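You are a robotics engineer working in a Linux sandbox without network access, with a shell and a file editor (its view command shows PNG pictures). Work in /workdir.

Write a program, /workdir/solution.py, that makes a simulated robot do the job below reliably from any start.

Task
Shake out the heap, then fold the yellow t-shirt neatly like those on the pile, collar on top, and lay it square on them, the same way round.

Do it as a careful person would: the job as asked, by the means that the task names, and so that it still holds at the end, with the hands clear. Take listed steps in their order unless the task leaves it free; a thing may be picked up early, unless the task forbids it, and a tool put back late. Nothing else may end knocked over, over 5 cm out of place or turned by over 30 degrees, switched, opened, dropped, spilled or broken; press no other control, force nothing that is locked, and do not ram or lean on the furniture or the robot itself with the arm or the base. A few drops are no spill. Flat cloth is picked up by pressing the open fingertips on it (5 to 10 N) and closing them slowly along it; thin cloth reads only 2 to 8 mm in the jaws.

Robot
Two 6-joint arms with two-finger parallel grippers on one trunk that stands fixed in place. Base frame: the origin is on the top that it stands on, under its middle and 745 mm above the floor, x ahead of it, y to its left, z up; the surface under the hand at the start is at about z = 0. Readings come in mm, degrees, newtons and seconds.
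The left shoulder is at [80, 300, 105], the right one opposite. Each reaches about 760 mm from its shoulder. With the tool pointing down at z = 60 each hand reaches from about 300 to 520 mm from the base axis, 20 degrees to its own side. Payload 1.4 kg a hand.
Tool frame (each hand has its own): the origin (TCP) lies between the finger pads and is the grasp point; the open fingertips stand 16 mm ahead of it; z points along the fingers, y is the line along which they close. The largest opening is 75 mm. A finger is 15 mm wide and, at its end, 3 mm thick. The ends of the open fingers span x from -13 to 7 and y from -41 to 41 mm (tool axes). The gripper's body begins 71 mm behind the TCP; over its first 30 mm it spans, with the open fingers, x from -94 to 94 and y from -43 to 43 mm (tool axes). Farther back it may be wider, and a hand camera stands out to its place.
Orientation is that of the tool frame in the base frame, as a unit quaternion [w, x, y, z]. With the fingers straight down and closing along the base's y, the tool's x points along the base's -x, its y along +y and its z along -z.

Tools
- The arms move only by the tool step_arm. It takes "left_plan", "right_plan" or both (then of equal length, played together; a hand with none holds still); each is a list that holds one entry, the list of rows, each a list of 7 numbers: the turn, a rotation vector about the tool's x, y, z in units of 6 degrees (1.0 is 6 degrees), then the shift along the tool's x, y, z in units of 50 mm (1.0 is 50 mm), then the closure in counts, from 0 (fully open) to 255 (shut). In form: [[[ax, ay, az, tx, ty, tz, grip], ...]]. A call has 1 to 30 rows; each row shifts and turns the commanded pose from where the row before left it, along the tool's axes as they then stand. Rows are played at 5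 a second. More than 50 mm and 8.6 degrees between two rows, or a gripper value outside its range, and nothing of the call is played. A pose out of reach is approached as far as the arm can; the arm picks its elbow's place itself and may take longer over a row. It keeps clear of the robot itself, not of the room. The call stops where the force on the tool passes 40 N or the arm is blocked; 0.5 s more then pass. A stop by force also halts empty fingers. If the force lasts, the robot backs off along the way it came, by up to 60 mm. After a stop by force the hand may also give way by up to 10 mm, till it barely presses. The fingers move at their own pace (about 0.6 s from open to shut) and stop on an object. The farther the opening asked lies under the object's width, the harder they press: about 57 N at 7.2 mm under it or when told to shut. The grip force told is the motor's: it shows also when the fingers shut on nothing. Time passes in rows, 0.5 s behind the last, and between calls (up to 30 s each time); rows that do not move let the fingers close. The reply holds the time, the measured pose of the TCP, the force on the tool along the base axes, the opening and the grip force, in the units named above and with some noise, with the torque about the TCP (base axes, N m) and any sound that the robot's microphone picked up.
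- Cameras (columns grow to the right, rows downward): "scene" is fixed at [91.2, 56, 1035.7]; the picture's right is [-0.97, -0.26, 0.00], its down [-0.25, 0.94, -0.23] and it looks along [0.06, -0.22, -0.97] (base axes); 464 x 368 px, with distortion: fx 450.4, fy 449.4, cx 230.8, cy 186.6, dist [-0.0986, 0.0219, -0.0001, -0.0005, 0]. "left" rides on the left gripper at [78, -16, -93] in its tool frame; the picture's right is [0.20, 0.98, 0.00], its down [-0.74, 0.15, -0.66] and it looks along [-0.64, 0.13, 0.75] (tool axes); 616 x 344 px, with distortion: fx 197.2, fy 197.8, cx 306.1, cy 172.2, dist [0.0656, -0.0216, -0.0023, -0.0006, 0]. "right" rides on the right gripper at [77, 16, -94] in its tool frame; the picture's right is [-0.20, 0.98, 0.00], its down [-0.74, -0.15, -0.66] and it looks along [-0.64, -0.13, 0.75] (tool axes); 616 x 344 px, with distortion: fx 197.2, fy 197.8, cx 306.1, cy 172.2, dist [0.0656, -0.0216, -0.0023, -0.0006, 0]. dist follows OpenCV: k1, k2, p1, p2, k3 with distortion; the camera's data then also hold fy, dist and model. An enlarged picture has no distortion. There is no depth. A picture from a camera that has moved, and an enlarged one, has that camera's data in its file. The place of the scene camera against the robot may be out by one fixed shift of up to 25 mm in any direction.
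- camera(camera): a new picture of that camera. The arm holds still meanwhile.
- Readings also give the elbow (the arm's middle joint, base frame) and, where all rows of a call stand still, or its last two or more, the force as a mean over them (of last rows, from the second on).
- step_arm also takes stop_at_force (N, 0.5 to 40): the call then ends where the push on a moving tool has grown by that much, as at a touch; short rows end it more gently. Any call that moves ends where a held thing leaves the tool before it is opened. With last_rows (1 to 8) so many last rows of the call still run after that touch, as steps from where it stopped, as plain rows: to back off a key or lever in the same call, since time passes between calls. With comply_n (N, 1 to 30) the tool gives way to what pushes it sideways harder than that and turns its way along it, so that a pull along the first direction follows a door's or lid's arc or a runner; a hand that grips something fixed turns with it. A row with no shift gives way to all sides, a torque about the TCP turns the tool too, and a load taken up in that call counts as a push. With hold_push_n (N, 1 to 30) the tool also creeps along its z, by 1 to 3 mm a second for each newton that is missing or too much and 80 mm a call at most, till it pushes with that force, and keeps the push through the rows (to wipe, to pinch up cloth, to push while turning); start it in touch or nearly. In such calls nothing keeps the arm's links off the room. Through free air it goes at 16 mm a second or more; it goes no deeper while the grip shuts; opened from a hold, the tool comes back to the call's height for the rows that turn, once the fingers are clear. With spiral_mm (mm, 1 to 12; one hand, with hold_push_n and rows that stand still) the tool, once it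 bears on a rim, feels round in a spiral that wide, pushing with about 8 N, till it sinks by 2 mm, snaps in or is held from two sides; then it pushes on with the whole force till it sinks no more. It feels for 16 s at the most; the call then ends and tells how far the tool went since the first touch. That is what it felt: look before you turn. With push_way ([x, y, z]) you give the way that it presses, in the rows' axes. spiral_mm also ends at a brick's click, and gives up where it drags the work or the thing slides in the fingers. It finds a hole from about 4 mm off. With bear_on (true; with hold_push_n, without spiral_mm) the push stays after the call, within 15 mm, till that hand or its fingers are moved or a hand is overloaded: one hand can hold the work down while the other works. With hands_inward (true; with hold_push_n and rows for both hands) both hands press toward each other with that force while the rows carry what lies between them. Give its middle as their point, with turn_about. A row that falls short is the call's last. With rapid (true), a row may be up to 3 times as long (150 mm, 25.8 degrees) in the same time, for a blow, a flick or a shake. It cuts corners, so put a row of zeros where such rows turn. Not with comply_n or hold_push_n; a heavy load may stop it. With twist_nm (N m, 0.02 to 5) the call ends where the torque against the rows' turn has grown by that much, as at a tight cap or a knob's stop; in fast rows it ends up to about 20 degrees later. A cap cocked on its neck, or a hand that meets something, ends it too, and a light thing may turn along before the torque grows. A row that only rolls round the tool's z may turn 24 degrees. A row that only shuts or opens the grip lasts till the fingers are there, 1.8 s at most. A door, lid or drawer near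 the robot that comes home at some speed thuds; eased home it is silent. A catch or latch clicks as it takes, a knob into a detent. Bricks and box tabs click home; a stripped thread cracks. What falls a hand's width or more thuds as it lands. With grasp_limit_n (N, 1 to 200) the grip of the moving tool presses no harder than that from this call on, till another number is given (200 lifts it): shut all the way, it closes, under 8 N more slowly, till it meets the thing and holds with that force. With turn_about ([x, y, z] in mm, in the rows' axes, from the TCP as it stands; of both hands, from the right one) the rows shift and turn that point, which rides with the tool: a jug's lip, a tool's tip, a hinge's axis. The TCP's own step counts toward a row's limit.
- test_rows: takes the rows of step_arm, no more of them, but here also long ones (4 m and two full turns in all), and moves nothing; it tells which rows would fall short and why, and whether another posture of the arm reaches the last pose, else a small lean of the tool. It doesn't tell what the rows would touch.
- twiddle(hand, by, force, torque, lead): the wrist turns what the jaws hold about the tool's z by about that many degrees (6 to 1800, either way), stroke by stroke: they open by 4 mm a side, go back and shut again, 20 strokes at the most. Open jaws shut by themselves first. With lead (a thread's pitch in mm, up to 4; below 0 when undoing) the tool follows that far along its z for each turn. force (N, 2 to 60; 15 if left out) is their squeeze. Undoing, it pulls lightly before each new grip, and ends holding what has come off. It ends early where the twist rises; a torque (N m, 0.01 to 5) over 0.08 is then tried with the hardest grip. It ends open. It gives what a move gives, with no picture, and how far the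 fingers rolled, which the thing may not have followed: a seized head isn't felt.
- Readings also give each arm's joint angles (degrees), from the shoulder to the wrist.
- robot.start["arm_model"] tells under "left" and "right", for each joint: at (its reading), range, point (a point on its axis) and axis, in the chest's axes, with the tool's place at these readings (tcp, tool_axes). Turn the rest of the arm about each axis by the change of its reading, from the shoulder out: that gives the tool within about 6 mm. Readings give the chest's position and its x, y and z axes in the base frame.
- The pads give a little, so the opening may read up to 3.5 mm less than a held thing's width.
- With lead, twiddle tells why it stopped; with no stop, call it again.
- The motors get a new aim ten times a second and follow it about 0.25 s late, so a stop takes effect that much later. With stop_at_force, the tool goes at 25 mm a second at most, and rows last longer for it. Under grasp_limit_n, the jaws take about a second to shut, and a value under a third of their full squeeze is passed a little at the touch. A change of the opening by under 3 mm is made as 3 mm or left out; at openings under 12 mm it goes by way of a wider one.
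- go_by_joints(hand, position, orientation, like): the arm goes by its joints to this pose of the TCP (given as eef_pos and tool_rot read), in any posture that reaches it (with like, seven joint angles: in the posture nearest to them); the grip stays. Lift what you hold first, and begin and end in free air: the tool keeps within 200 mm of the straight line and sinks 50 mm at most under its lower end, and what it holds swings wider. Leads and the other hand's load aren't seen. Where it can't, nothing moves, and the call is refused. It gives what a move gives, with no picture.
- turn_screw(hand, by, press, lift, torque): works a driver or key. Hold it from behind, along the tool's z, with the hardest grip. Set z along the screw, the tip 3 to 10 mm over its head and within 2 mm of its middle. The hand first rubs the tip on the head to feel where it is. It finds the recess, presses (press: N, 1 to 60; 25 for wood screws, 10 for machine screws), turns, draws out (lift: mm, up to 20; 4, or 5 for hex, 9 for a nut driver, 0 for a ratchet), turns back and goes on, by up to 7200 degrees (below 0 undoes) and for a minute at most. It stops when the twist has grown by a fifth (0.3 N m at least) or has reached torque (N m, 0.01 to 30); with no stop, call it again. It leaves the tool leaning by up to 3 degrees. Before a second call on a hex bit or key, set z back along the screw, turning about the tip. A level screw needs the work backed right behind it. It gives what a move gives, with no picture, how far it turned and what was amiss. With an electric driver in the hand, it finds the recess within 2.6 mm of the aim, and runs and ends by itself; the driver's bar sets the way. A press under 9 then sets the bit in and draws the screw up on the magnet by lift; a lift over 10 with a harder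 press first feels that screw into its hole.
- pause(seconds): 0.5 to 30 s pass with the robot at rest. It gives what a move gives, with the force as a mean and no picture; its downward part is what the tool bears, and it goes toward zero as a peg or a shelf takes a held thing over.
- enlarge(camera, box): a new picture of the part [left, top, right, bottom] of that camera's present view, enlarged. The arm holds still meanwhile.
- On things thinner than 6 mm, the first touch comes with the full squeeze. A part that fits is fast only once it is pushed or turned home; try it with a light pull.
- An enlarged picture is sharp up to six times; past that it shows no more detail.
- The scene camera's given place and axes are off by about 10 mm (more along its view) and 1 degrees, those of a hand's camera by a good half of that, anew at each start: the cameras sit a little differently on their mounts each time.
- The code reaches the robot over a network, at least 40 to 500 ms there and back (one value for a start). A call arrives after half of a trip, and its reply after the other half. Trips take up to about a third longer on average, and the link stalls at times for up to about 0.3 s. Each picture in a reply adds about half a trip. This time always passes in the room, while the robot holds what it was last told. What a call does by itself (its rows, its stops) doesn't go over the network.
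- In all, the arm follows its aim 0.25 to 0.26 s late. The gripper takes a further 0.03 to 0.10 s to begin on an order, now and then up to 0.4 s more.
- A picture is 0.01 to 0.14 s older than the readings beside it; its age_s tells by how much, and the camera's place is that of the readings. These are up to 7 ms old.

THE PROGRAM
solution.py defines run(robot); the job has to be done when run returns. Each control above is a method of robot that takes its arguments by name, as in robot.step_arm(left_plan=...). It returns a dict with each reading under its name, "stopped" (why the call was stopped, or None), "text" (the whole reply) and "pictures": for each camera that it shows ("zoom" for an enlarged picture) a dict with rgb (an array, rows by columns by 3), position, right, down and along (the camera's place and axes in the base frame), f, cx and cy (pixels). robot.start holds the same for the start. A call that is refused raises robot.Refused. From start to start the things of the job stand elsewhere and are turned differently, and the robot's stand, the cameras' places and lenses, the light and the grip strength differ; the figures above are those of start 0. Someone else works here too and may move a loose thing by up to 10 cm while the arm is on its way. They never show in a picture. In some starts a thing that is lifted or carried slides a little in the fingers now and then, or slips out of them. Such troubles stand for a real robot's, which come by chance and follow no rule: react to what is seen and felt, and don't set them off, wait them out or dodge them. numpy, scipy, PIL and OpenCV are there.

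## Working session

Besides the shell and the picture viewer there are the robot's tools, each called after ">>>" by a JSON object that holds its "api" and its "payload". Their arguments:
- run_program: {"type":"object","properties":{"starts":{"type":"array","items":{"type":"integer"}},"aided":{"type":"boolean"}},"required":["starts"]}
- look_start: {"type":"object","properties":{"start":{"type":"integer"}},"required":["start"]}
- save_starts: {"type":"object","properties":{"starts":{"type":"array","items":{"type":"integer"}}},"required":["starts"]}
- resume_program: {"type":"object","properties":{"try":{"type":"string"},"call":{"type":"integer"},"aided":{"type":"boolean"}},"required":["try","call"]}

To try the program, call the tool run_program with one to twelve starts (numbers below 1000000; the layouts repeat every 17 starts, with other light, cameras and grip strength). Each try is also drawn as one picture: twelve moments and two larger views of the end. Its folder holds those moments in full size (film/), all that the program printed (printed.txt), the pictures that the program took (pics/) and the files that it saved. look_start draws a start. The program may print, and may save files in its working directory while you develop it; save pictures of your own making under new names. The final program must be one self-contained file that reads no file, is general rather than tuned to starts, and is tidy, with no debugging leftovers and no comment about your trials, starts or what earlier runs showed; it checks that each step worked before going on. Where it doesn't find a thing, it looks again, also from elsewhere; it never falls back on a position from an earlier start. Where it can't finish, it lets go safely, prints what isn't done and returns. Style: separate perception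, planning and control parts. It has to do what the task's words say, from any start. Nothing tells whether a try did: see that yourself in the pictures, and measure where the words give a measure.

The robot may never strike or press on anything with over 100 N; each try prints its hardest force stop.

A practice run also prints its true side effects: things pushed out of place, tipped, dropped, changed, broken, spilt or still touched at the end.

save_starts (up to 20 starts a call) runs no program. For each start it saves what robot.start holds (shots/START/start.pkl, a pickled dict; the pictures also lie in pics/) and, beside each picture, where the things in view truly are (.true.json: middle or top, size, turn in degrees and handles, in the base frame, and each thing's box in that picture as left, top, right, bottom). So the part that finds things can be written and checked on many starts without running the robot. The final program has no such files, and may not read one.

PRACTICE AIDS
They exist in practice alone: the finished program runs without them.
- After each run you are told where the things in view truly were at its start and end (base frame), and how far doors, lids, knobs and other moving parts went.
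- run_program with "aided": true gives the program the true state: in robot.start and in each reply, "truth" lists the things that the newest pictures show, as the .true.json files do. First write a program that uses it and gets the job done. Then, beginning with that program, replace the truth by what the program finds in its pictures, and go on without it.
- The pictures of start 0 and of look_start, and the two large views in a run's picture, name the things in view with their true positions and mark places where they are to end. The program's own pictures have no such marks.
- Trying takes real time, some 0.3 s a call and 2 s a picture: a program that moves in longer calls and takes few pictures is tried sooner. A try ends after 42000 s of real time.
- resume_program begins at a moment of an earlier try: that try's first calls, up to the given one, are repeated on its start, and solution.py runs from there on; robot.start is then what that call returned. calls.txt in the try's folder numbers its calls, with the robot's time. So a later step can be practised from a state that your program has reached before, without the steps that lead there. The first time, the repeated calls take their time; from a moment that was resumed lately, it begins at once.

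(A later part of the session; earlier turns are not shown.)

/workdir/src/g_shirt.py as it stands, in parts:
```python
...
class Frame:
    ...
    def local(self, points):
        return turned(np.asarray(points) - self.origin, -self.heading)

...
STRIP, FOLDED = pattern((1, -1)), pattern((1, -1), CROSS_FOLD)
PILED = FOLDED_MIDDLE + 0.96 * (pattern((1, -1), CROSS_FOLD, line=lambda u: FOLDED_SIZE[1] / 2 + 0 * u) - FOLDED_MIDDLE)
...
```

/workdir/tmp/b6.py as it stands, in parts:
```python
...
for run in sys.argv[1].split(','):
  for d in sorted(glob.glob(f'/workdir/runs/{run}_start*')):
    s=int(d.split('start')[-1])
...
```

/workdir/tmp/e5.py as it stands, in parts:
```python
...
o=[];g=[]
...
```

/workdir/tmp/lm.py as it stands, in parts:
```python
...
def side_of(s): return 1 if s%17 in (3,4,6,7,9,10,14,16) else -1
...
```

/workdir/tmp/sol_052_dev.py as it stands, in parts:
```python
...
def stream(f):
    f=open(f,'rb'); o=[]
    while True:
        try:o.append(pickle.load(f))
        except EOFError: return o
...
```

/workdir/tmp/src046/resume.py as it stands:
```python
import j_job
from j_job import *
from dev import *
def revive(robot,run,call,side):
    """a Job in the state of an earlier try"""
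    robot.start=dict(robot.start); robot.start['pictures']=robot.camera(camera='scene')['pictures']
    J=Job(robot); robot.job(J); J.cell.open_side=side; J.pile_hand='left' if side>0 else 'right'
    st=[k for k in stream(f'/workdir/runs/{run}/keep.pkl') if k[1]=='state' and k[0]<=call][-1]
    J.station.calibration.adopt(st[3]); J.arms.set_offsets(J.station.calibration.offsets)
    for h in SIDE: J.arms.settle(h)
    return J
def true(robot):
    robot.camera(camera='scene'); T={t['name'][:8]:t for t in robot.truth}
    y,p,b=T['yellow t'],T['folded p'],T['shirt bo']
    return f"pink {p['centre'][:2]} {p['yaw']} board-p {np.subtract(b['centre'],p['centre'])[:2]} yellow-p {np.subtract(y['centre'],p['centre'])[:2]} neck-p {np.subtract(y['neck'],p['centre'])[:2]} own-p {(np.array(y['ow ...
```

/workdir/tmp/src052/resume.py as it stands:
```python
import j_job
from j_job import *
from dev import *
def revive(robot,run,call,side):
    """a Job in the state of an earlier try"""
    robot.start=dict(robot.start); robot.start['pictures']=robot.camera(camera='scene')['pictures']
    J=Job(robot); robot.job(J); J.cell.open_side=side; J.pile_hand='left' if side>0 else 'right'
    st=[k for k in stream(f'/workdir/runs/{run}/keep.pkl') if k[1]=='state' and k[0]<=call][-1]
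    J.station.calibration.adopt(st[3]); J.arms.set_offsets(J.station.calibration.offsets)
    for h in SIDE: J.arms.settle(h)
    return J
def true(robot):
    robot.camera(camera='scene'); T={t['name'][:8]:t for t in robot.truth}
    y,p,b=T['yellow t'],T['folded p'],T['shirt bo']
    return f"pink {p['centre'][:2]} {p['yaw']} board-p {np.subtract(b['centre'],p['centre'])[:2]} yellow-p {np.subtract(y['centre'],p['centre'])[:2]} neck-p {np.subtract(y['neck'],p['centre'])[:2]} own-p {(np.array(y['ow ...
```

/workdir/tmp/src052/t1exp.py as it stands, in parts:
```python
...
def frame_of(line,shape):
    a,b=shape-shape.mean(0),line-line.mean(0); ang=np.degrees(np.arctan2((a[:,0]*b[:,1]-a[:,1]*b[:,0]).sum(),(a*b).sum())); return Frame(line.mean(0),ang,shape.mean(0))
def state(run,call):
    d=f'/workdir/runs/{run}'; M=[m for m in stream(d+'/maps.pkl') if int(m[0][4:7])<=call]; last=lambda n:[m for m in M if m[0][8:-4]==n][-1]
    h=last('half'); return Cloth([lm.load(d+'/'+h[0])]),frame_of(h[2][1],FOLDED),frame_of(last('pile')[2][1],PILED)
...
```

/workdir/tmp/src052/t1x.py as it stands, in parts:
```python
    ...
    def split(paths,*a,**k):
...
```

```bash
cd /workdir/tmp; cat > b7.py <<'EOF'
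# b7.py RUNS side: widths of strip and top
from lm import *
from t1exp import frame_of
g=int(sys.argv[2]); R=[]
def edges(o,u): 
    v=o[abs(o[:,0]-u)<12,1]; return (v.max(),v.min()) if len(v) else (0,0)
for run in sys.argv[1].split(','):
  for d in sorted(glob.glob(f'/workdir/runs/{run}_start*')):
    s=int(d.split('start')[-1])
    if side_of(s)!=g: continue
    M=stream(d+'/maps.pkl'); Tp=[m for m in M if m[0][8:-4] in('top','before')]
    if not Tp: continue
    St=[m for m in M if m[0][8:-4] in('side','tuck')][-1]; F=frame_of(St[2][1],STRIP); o=F.local(St[2][0])
    P=frame_of(Tp[0][2][1],PILED); t=P.local(Tp[0][2][0])
    r=[*edges(o,100),*edges(o,230),*edges(o,300),*edges(o,380),*edges(t,240),*edges(t,310),*edges(t,380),np.ptp(t[:,1])]; R.append(r)
    print(run,s,'strip',np.round(r[:8]).astype(int).reshape(-1,2).tolist(),'w380',round(r[6]-r[7]),'| top',np.round(r[8:14]).astype(int).reshape(-1,2).tolist(),'width',round(r[14]))
R=np.array(R); print(R.mean(0)); print('corr',np.corrcoef(R[:,6]-R[:,7],R[:,14])[0,1].round(2),np.polyfit(R[:,6]-R[:,7],R[:,14],1))
EOF
python b7.py 044,045,046,052 1; python b7.py 046,052 -1;  python q1.py 044 231,225,228,230 1.2; cp a.png a1.png;  python q1.py 052 262,259,264,269 1.2; python -c "
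import cv2,numpy as np
cv2.imwrite('a.png',np.hstack([cv2.imread('a1.png'),cv2.imread('a.png')]))"
```

```text
044 224 strip [[78, -80], [79, -80], [80, -81], [85, -85]] w380 170 | top [[89, -79], [101, -81], [107, -89]] width 196
044 225 strip [[77, -80], [82, -80], [82, -82], [82, -85]] w380 166 | top [[89, -76], [115, -89], [113, -95]] width 211
044 227 strip [[78, -81], [86, -80], [86, -81], [83, -93]] w380 176 | top [[78, -84], [107, -82], [110, -86]] width 197
044 228 strip [[78, -81], [84, -78], [84, -84], [82, -89]] w380 172 | top [[84, -76], [102, -83], [115, -90]] width 206
044 230 strip [[80, -79], [82, -79], [82, -80], [84, -89]] w380 172 | top [[84, -75], [86, -72], [94, -70]] width 172
044 231 strip [[77, -78], [82, -79], [83, -84], [83, -86]] w380 169 | top [[78, -88], [89, -101], [101, -106]] width 209
045 235 strip [[76, -76], [77, -79], [82, -83], [87, -97]] w380 184 | top [[73, -85], [85, -87], [110, -100]] width 211
045 237 strip [[79, -80], [80, -80], [80, -82], [83, -84]] w380 167 | top [[73, -90], [93, -86], [100, -94]] width 194
045 241 strip [[77, -76], [78, -77], [76, -80], [71, -84]] w380 155 | top [[70, -89], [75, -97], [80, -99]] width 183
045 242 strip [[75, -76], [81, -75], [81, -74], [84, -89]] w380 173 | top [[79, -86], [95, -95], [100, -103]] width 203
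045 244 strip [[76, -74], [78, -76], [78, -80], [77, -84]] w380 161 | top [[69, -87], [70, -90], [73, -109]] width 219
045 245 strip [[79, -82], [81, -79], [81, -82], [80, -88]] w380 168 | top [[89, -89], [76, -88], [88, -103]] width 195
046 247 strip [[79, -80], [83, -81], [85, -85], [86, -86]] w380 172 | top [[99, -94], [97, -99], [98, -103]] width 203
046 248 strip [[76, -76], [81, -75], [80, -78], [83, -85]] w380 168 | top [[71, -90], [101, -90], [105, -103]] width 211
046 252 strip [[76, -76], [85, -83], [86, -88], [85, -88]] w380 173 | top [[83, -90], [109, -96], [108, -103]] width 212
046 254 strip [[77, -72], [81, -78], [81, -83], [81, -85]] w380 166 | top [[65, -97], [82, -109], [88, -117]] width 205
046 258 strip [[76, -77], [80, -78], [81, -79], [83, -89]] w380 172 | top [[75, -90], [84, -101], [98, -107]] width 205
052 259 strip [[75, -81], [84, -80], [84, -83], [85, -88]] w380 173 | top [[85, -83], [112, -90], [111, -99]] width 213
052 261 strip [[78, -74], [75, -82], [86, -87], [92, -96]] w380 188 | top [[92, -89], [116, -103], [126, -108]] width 234
052 262 strip [[77, -75], [82, -77], [81, -81], [83, -91]] w380 174 | top [[73, -82], [81, -99], [92, -110]] width 202
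052 264 strip [[78, -77], [85, -84], [86, -87], [84, -87]] w380 171 | top [[87, -87], [101, -94], [109, -102]] width 211
052 265 strip [[77, -77], [84, -80], [83, -84], [86, -95]] w380 181 | top [[84, -93], [96, -101], [111, -110]] width 221
052 269 strip [[75, -75], [76, -80], [78, -82], [80, -80]] w380 161 | top [[100, -84], [98, -91], [106, -91]] width 197
[ 77.2 -77.4  81.2 -79.1  82.  -82.3  83.  -88.   81.3 -86.1  94.4 -92.3 101.8 -99.9 204.8]
corr 0.49 [ 0.9 58.5]
046 243 strip [[78, -85], [86, -82], [85, -91], [83, -87]] w380 169 | top [[92, -89], [92, -109], [96, -113]] width 210
046 246 strip [[74, -67], [78, -70], [75, -80], [72, -83]] w380 155 | top [[85, -83], [87, -109], [90, -121]] width 211
046 249 strip [[78, -75], [85, -80], [84, -84], [85, -88]] w380 173 | top [[85, -81], [85, -87], [86, -100]] width 188
046 250 strip [[79, -81], [79, -75], [84, -80], [85, -86]] w380 170 | top [[90, -75], [95, -81], [97, -92]] width 191
046 251 strip [[83, -80], [85, -81], [82, -81], [84, -89]] w380 173 | top [[107, -80], [81, -90], [80, -100]] width 208
046 253 strip [[72, -73], [79, -76], [76, -78], [85, -91]] w380 176 | top [[83, -77], [86, -89], [86, -98]] width 186
046 255 strip [[80, -78], [84, -81], [84, -83], [82, -96]] w380 178 | top [[86, -81], [87, -90], [92, -103]] width 197
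052 256 strip [[80, -78], [80, -82], [79, -80], [78, -83]] w380 162 | top [[75, -89], [90, -88], [97, -86]] width 186
052 257 strip [[75, -72], [83, -79], [79, -82], [82, -91]] w380 173 | top [[87, -74], [89, -80], [88, -94]] width 184
052 260 strip [[79, -82], [80, -78], [80, -79], [75, -87]] w380 162 | top [[72, -83], [84, -78], [86, -80]] width 171
052 263 strip [[73, -65], [74, -76], [78, -77], [79, -83]] w380 162 | top [[77, -74], [103, -67], [117, -58]] width 191
052 266 strip [[79, -80], [84, -82], [83, -82], [84, -92]] w380 176 | top [[86, -85], [85, -93], [93, -106]] width 199
[ 77.5 -76.3  81.5 -78.6  80.9 -81.6  81.2 -88.   85.4 -81.   88.7 -88.4  92.2 -96.  193.4]
corr -0.01 [ -0.  196.5]
```

View /workdir/tmp/a.png

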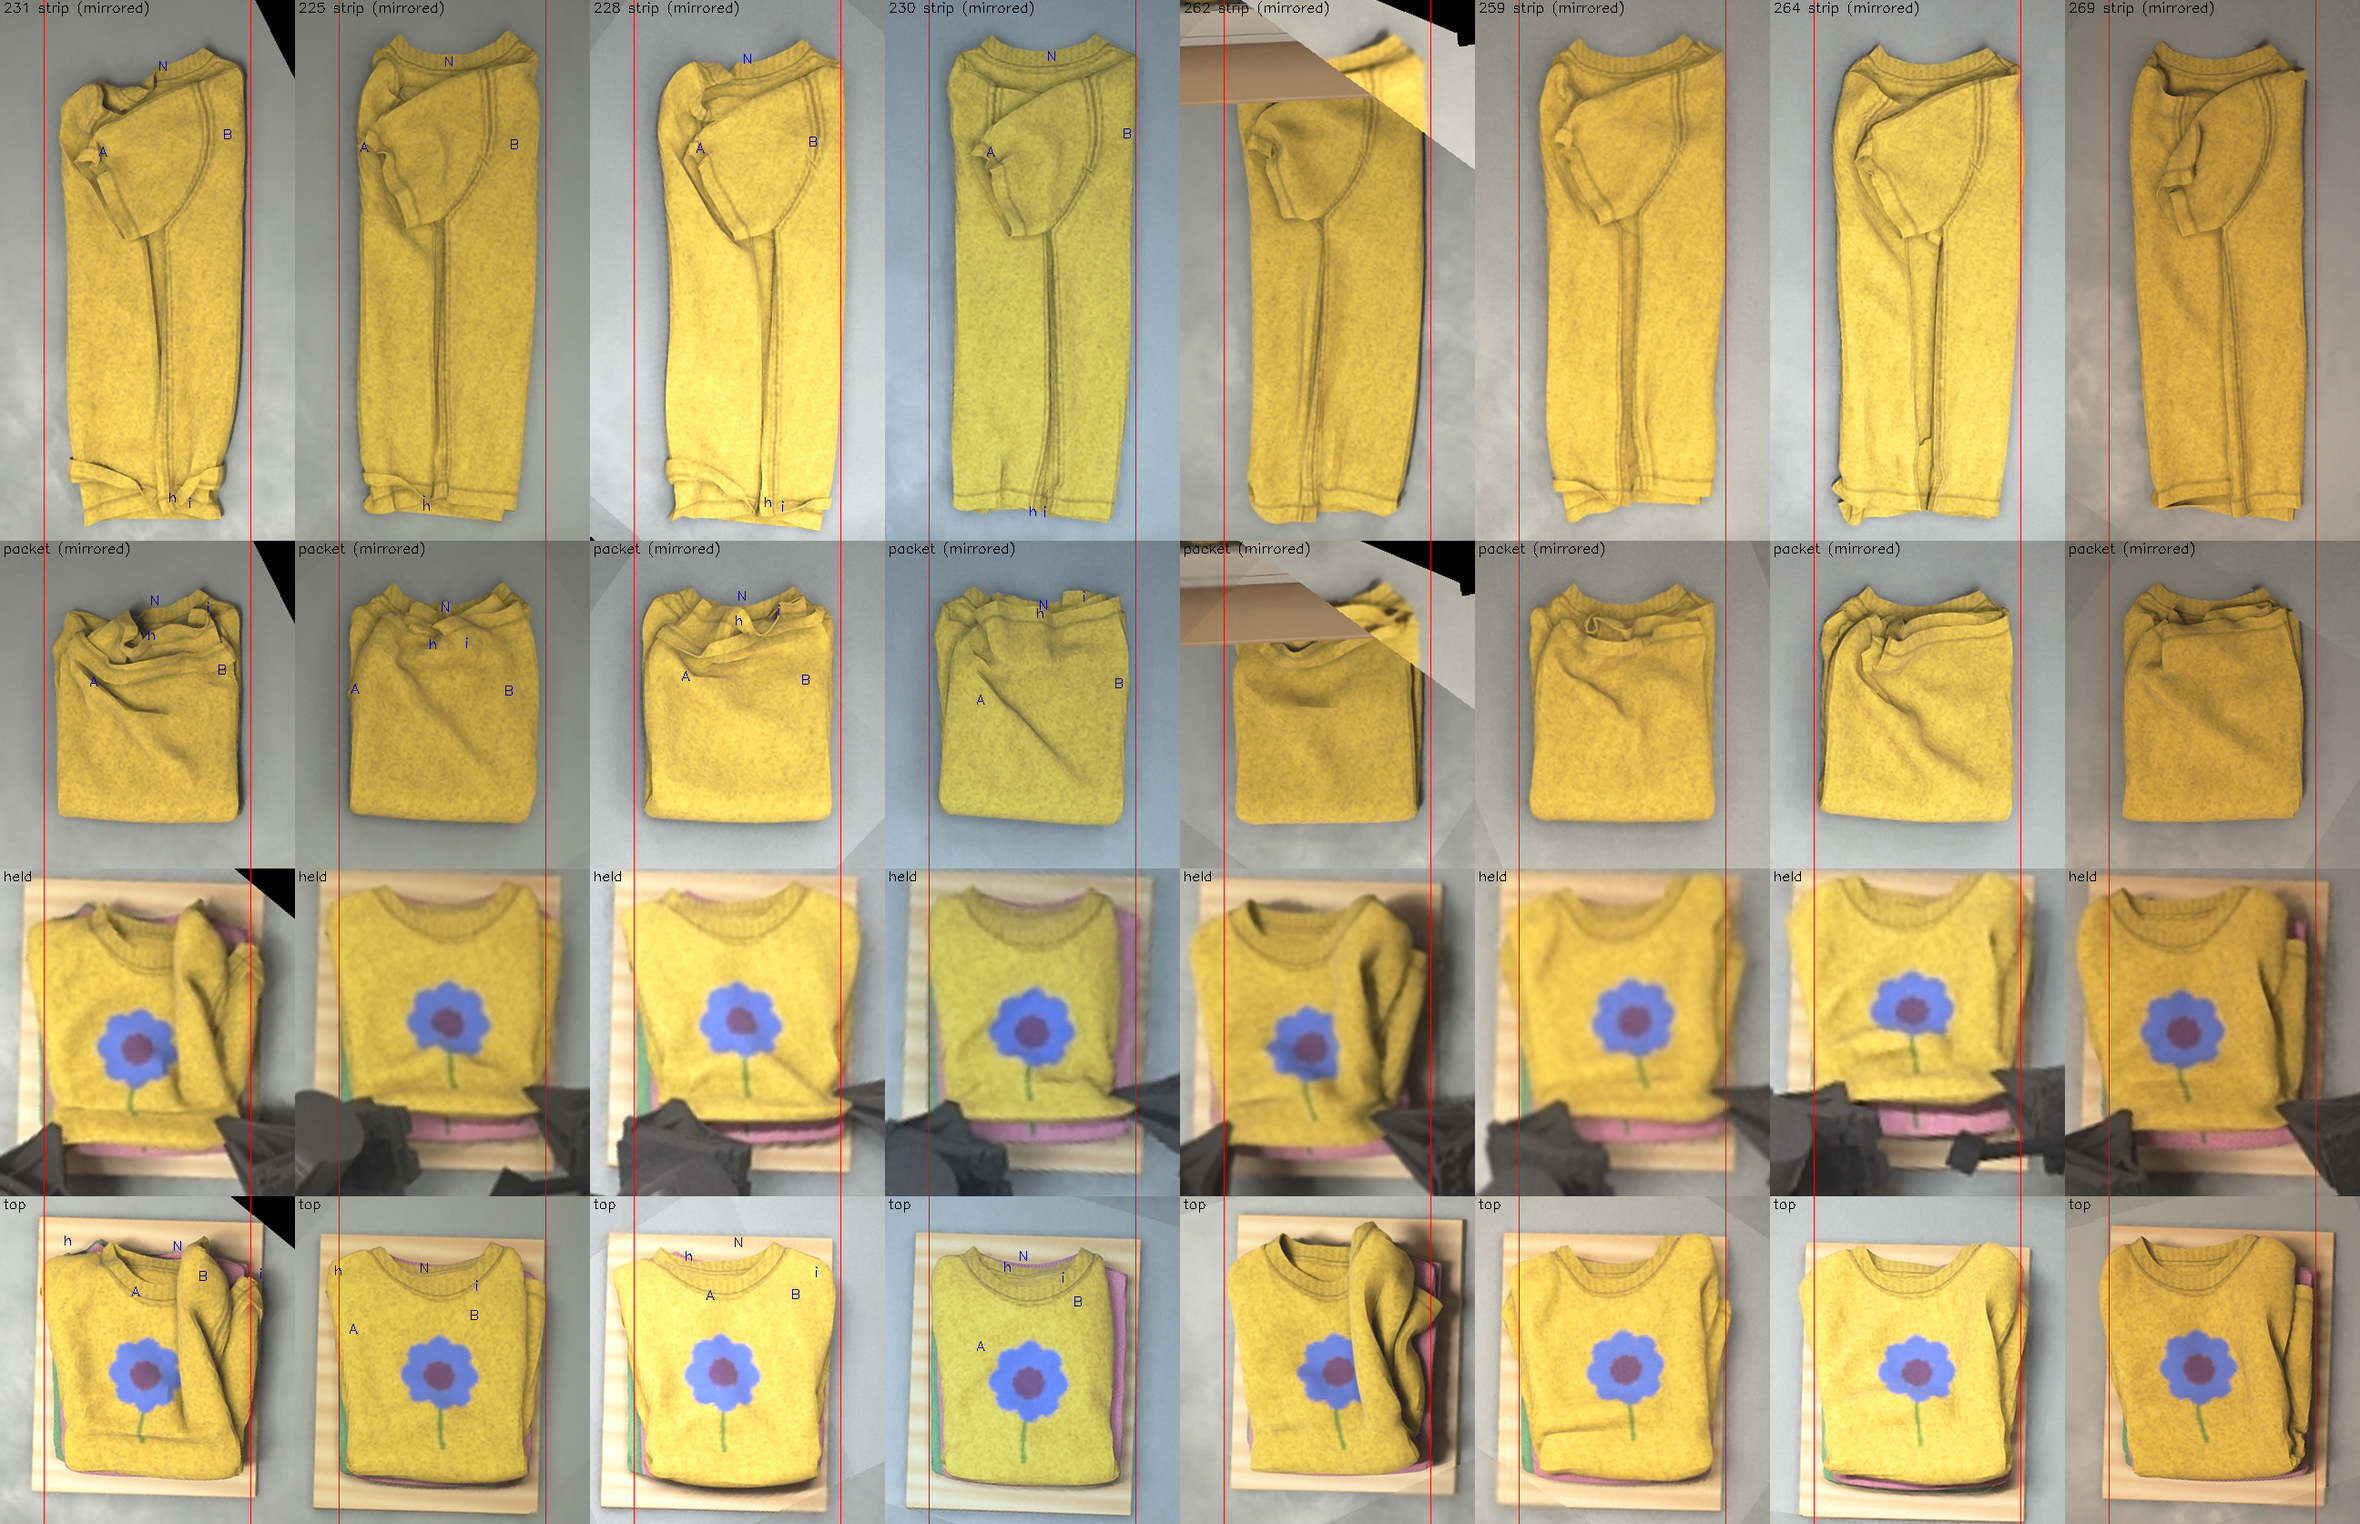

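```bash
cd /workdir; ls; wc -l src/*.py; cat src/j_job.py
```

```text
pics
runs
shots
solution.py
src
start0
tmp
    65 src/a_head.py
   177 src/b_sight.py
   344 src/c_reach.py
    41 src/ctl0.py
   157 src/d_calib.py
    89 src/dev.py
   132 src/e_arms.py
   189 src/f_station.py
   155 src/g_shirt.py
   284 src/h_moves.py
   656 src/i_plans.py
   330 src/j_job.py
    30 src/kin.py
    15 src/resume.py
    63 src/t1exp.py
    28 src/t1x.py
    38 src/x_ops.py
  2793 total
from h_moves import *
# =============================================================================
# The job
# =============================================================================

PACKET_TOP = PILE_TOP + 28.0
SURVEY_FIT, FLAT_FIT, FOLDED_FIT = 0.8, 0.62, 0.45
EDGE_TOLERANCE, SIZE_TOLERANCE, ATTEMPTS = 33.0, 38.0, 2
NEAT_BULGE, WORST_BULGE = 11.5, 45.0


class Job:
    def __init__(self, robot):
        self.station = Station(robot)
        self.handler = Handler(self.station)
        self.arms, self.cell = self.station.arms, self.station.cell
        self.cloth = self.shape = self.frame = self.fit = None
        self.pile_hand = self.home = self.pile = None
        self.top, self.surveys, self.first_side = (pink, PILE_TOP), [9, 7], 0.0

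    def prepare(self):
        self.pile_hand, glimpsed = self.station.spot_pile()
        self.cell.open_side = SIDE[self.pile_hand]
        area, centre = patch_in(self.station.view_from_above(self.pile_hand, glimpsed), *self.top)
        place = centre if area else glimpsed
        self.station.robot.note('pile at', glimpsed, area, centre)  # DEV
        self.station.calibrate(place)
        self.pile = self.find_pile(place)

    def locate(self, shape, guess, shift=80, turn=25):
        """Looks at the shirt, which should have this shape, and tells how well it has."""
        self.cloth, self.shape = self.station.look(15.0 if shape is FOLDED else 4.0), shape
        self.frame, self.fit = match(self.cloth, shape, guess, shift, turn)
        self.station.robot.show(None, self.cloth.rgb, [], [self.cloth.outline, self.frame.place(shape)])  # DEV
        self.station.robot.note('located', self.station.robot.name, self.frame.origin, round(self.frame.heading, 1), round(self.fit, 2), self.cloth.area)  # DEV
        return self.fit

    def stage(self, number, name):  # DEV
        self.station.robot.stage, self.station.robot.name, self.station.robot.probing = number, name, bool(number)  # DEV
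# DEV
    @staticmethod
    def check(fine, trouble):
        if not fine:
            raise Untidy(trouble)

    def insist(self, step, *arguments):
        """Takes a step; where the fingers miss the cloth, looks again and repeats it."""
        for _ in range(3):
            try:
                return step(*arguments)
            except Missed as trouble:
                self.station.robot.note('Missed', trouble)  # DEV
                if self.frame:
                    self.locate(self.shape, self.frame, 110, 15)
        return step(*arguments)

    def turns_over(self):
        """Whether the shirt has to be spread face up: the hands cannot turn it right round later, to face like the pile."""
        return abs(self.pile.heading) < 90

    def hang_by_tips(self, skirt, askew):
        self.cloth, self.frame = self.station.look(), None
        self.station.robot.show('heap', self.cloth.rgb, [grip.point for grip in tip_grips(self.cloth, skirt, askew)[0].values()])  # DEV
        self.handler.shake_out(tip_grips(self.cloth, skirt, askew), self.cloth, BY_CUFFS)
        return self.locate(pattern(end=295), Frame([480, 45 * self.cell.open_side], 180))

    def hang_by_hem(self):
        """A shirt that is to be folded where it lands is drawn as near as can be, so that its collar stays on the table."""
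        lay = BY_HEM._replace(x=BY_HEM.x + 15 * self.turns_over())
        self.handler.shake_out([hem_grips(self.cloth, self.frame, slack) for slack in ((9, -27), (54, -63))], self.cloth, lay)
        return self.locate(pattern(), Frame([lay.x - 20, 0], lay.slant * self.cell.open_side))

    def hang_by_flank(self):
        side, hands = self.cell.open_side, (self.pile_hand, OTHER[self.pile_hand])
        self.handler.shake_out([dict(zip(hands, flank_grips(self.cloth, self.frame, side)))], self.cloth, BY_FLANK)
        self.locate(SKIRT, Frame([340, 120 * side], -90 * side))

    def survey(self):
        if self.surveys and match(self.cloth, SKIRT, self.frame, 0, 0)[1] > SURVEY_FIT:
            self.station.survey(self.cloth, self.frame, self.surveys.pop(0))
            self.locate(self.shape, self.frame, 30, 5)

    def spread_out(self):
        """Shakes the shirt out by its tips until its hem shows, and then by the hem until all of it lies flat and smooth."""
        askew = False
        for number in range(10):
            if number >= V.get('hangs', 10): break  # DEV
            skirt = self.frame and find_skirt(self.cloth, self.frame)
            try:
                if skirt:
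                    self.shape, self.frame = SKIRT, skirt
                    self.survey()
                    self.stage('1', 'hem')  # DEV
                    with contextlib.suppress(NoWay, Missed):
                        if self.insist(self.hang_by_hem) < FLAT_FIT or abs(self.frame.heading) > 12:
                            continue
                        skirt = self.frame
                        if (self.cloth.flower is not None) != self.turns_over():
                            self.stage('', 'flank')  # DEV
                            self.insist(self.hang_by_flank)
                            continue
                        if V.pop('creased', 0): self.stage('', 'cuff'); self.insist(self.hang_by_tips, skirt, askew); continue  # DEV
                        if number > 4 or not is_creased(self.cloth, self.frame):
                            return self.survey()
                self.stage('', 'cuff')  # DEV
                self.insist(self.hang_by_tips, skirt, askew)
                askew = True
            except Slipped:
                self.station.robot.note('Slipped')  # DEV
                self.frame, askew = None, False
        raise Setback("the shirt does not come to lie flat")

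    def hang_by_side(self, folded):
        """Lays the shirt out face down, hanging from the line of its first fold, or from that fold if it is there."""
        side, hands = self.cell.open_side, (self.pile_hand, OTHER[self.pile_hand])
        if folded:
            self.handler.shake_out([fold_edge_grips(self.cloth, self.frame, -side, slack) for slack in (18, 36)], self.cloth, BY_FOLD)
        else:
            self.handler.shake_out([dict(zip(hands, fold_line_grips(self.cloth, self.frame, side, inset)))
                                    for inset in (15, 24, 35, 50)], self.cloth, BY_FOLD_LINE)
        return self.locate(without_corner(pattern([-side]), side), Frame([316, 192 * side], (BY_FOLD.slant - 90) * side))

    def turn_over(self):
        self.stage('2', 'sidehang')  # DEV
        for number in range(4):
            self.check(self.insist(self.hang_by_side, number > 0) > FOLDED_FIT, "the shirt did not land flat when it was turned over")
            self.stage(f'2{"abcd"[number]}', 'rehang')  # DEV
            if number < V.get('rehang', 0): continue  # DEV
            if lies_spread(self.cloth, self.frame, self.cell.open_side) and 292 < self.frame.place([CROSS_FOLD, 0])[0] < 336:
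                return

    def fold_side(self, side, shape):
        """Folds in what sticks out on one side, with both hands at once if they can, and looks for the shape that gives."""
        moves = side_fold(self.cloth, self.frame, side, self.first_side)
        if not moves:
            return
        try:
            self.handler.carry([moves], self.cloth, 40.0, gently=True)
        except NoWay:
            self.station.robot.note('one by one')  # DEV
            for move in moves:
                self.handler.carry([[move]], self.cloth, 40.0, gently=True)
        self.locate(shape, self.frame, 20, 5)

    def fold_sides(self):
        """Folds both sides over the back; a shirt that lies face up is turned over with the first of them."""
        side = self.first_side = self.cell.open_side * (1 if self.cloth.flower is None else -1)
        if self.cloth.flower is None:
            self.stage('2', 'side')  # DEV
            self.insist(self.fold_side, side, without_fold(side))
        else:
            self.turn_over()
        self.stage('3', 'side')  # DEV
        self.insist(self.fold_side, -side, STRIP)
        self.stage('', 'tuck')  # DEV
        for loose in (side, -side):
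            with contextlib.suppress(NoWay, Missed):
                self.insist(self.fold_side, loose, STRIP)
        self.check(self.fit > FOLDED_FIT, "the sides are not folded in straight")

    def fold_across(self):
        self.handler.carry(cross_folds(self.cloth, self.frame, self.first_side), self.cloth)
        self.check(self.locate(FOLDED, self.frame, 40, 10) > FOLDED_FIT, "the hem did not come to lie on the shoulders")
        self.station.robot.note('packet', np.ptp(self.frame.local(self.cloth.outline), axis=0))  # DEV

    def see_top(self, place):
        colour, z = self.top
        return self.station.look_at_pile(self.pile_hand, place, colour, z - 6)

    def find_pile(self, place):
        """The frame of the pile that stands near a place."""
        for _ in range(3):
            top = self.see_top(place)
            if np.linalg.norm(top.centre - place) < 30:
                break
            place = top.centre
        pile, fit = folded_frame(top, self.pile)
        self.station.robot.show('pile', top.rgb, [top.flower], [top.outline, pile.place(PILED)])  # DEV
        self.station.robot.note('pile', pile.place(FOLDED_MIDDLE), round(pile.heading, 1), round(fit, 2), top.area, pile.local(top.flower), self.station.robot.things())  # DEV
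        return pile

    def way_onto(self, pile):
        """Moves by which the hands can lay the shirt on a pile that stands there, or None."""
        self.cell.pile = pile
        options = (stacking(self.cloth, self.frame, self.first_side, pile, hold) for hold in HOLDS)
        options = (stacking(self.cloth, self.frame, self.first_side, pile, hold) for hold in HOLDS if hold not in V.get('skip', ()))  # DEV
        return next((moves for moves in options if any(carries(self.cell, self.arms.now, moves, 45.0))), None)

    def off_home(self):
        """How far the pile stands from where it belongs."""
        return np.linalg.norm(self.pile.place(FOLDED_MIDDLE) - self.home.place(FOLDED_MIDDLE)) if self.home else 0.0

    def slide_pile(self, goal):
        self.cell.pile = None
        path, self.pile = dragging(self.cell, self.pile_hand, self.pile, goal), goal
        self.pile = self.find_pile(self.handler.drag(self.pile_hand, path))

    def fetch_pile(self):
        """Slides the pile to where both hands reach it."""
        self.pile = self.find_pile(self.pile.place(FOLDED_MIDDLE))
        self.home = self.home or self.pile
        for goal in itertools.islice(filter(self.way_onto, pile_places(self.cloth, self.frame, self.first_side, self.pile)), 3):
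            self.station.robot.note('goal', goal.place(FOLDED_MIDDLE), goal.heading)  # DEV
            self.slide_pile(goal)
            if self.way_onto(self.pile):
                return
        raise NoWay("there is no place where both hands reach the pile")

    def lay_on(self):
        self.check(self.fit > FOLDED_FIT, "the folded shirt has come apart")
        moves = self.way_onto(self.pile)
        if not moves:
            raise NoWay("the hands cannot take the shirt to the pile")
        self.handler.carry([moves], self.cloth)
        self.top = (yellow, PACKET_TOP)

    def square_up(self):
        """Tucks in what sticks out at the flanks of the shirt on the pile, and gives the shirt as it then lies.

        The lower half springs out on one side only. On the other a stroke creases the top, so more is put up with there.
        """
        place, loose = self.pile.place(FOLDED_MIDDLE), self.first_side
        top = self.see_top(place)
        for side, neat in ((loose, NEAT_BULGE), (-loose, 1.5 * NEAT_BULGE), (loose, NEAT_BULGE)):
            u, line, excess = bulge(top, self.pile, side)
            excess = V.get('tuck') or excess  # DEV
            if neat < excess < WORST_BULGE:
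                self.station.robot.show('before', top.rgb, [], [top.outline, self.pile.place(PILED)])  # DEV
                self.station.robot.note('bulge', side, round(u), round(line), round(excess))  # DEV
                with contextlib.suppress(NoWay):
                    self.handler.tuck(tucks(self.cell, self.pile, side, u, line, excess))
                    top = self.see_top(place)
        return top

    def lies_square(self, top):
        """Whether the shirt lies face up and square on the pile."""
        self.station.robot.show('top', top.rgb, [], [top.outline, self.pile.place(PILED)])  # DEV
        self.station.robot.note('margins', margins(top, self.pile), top.flower is not None and self.pile.local(top.flower), self.station.robot.things())  # DEV
        self.station.robot.close_ups(self)  # DEV
        beyond = margins(top, self.pile)
        return top.flower is not None and abs(beyond).max() < EDGE_TOLERANCE and abs(beyond[:2] + beyond[2:]).max() < SIZE_TOLERANCE

    def return_pile(self):
        """Pushes the board back to its place stroke by stroke, and looks after each where the top shirt has got to."""
        self.cell.pile = None
        outline = self.pile.local(self.see_top(self.pile.place(FOLDED_MIDDLE)).outline[::8])
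        for _ in range(9):
            if self.off_home() < 22:
                break
            strokes = push_strokes(self.pile, waypoint(self.pile, self.home))
            try:
                self.pile = guess = self.handler.push(pushes(self.cell, (self.pile_hand, OTHER[self.pile_hand]), strokes))
            except NoWay:
                self.station.robot.trace()  # DEV
                break
            top = self.see_top(guess.place(FOLDED_MIDDLE))
            seen, fit = match(top, outline, Frame(top.centre, guess.heading, outline.mean(0)), 20, 30)
            if fit > FLAT_FIT or np.linalg.norm(top.centre - guess.place(outline.mean(0))) > 90:
                self.pile = seen
            self.station.robot.show('back', top.rgb, [], [top.outline, self.pile.place(outline)])  # DEV
            self.station.robot.note('back', guess.place(FOLDED_MIDDLE), round(guess.heading), '->', self.pile.place(FOLDED_MIDDLE), round(self.pile.heading), round(fit, 2), self.station.robot.things())  # DEV
        self.station.robot.close_ups(self, 'home')  # DEV
        if self.off_home() > 40 or abs(wrap(self.pile.heading - self.home.heading)) > 25:
            raise Setback("the pile is not quite back in its place")

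    def attempt(self):
        self.spread_out()
        self.fold_sides()
        self.stage('4', 'half')  # DEV
        self.insist(self.fold_across)
        self.fetch_pile()
        self.stage('5', 'half')  # DEV
        self.insist(self.lay_on)
        self.check(self.lies_square(self.square_up()), "the shirt does not lie square on the pile")

    def clear_pile(self):
        """Draws the yellow shirt off the pile."""
        self.cell.pile, self.top, place = self.pile, (yellow, PILE_TOP), self.pile.place(FOLDED_MIDDLE)
        for _ in range(6):
            cloth = self.see_top(place)
            self.station.robot.show('clear', cloth.rgb, [], [cloth.outline, self.pile.place(PILED)])  # DEV
            options = clearing(cloth, self.pile, self.cell.open_side)
            if not options:
                break
            with contextlib.suppress(Missed):
                self.handler.carry(options, cloth)
        self.top = (pink, PILE_TOP)
        self.pile = self.find_pile(place)

    def start_over(self):
        """Leaves the shirt on the table, and the pile out of the way."""
        self.handler.put_down()
        self.frame = None
        self.stage('', 'over')  # DEV
        if self.off_home() > 40:
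            self.clear_pile()
            self.slide_pile(self.home)
        self.cell.pile = None

    def do(self):
        self.prepare()
        for attempts_left in reversed(range(ATTEMPTS)):
            try:
                return self.attempt()
            except Setback as trouble:
                self.station.robot.note('Setback', trouble)  # DEV
                self.station.robot.trace()  # DEV
                if V.get('once'): raise  # DEV
                if not attempts_left:
                    raise
                print(f"Starting over: {trouble}.")
            self.start_over()

    def tidy_up(self):
        self.handler.put_down()
        if V.get('stay'): return  # DEV
        if self.off_home() > 22:
            self.return_pile()


def run(robot):
    job, troubles = Job(robot), []
    robot.job(job)  # DEV
    for part in (job.do, job.tidy_up, job.station.withdraw):
        try:
            part()
        except (Setback, robot.Refused) as trouble:
            robot.trace()  # DEV
            troubles.append(str(trouble))
    print(f"Not done: {'; '.join(troubles)}." if troubles else "The shirt lies folded on the pile.")
```

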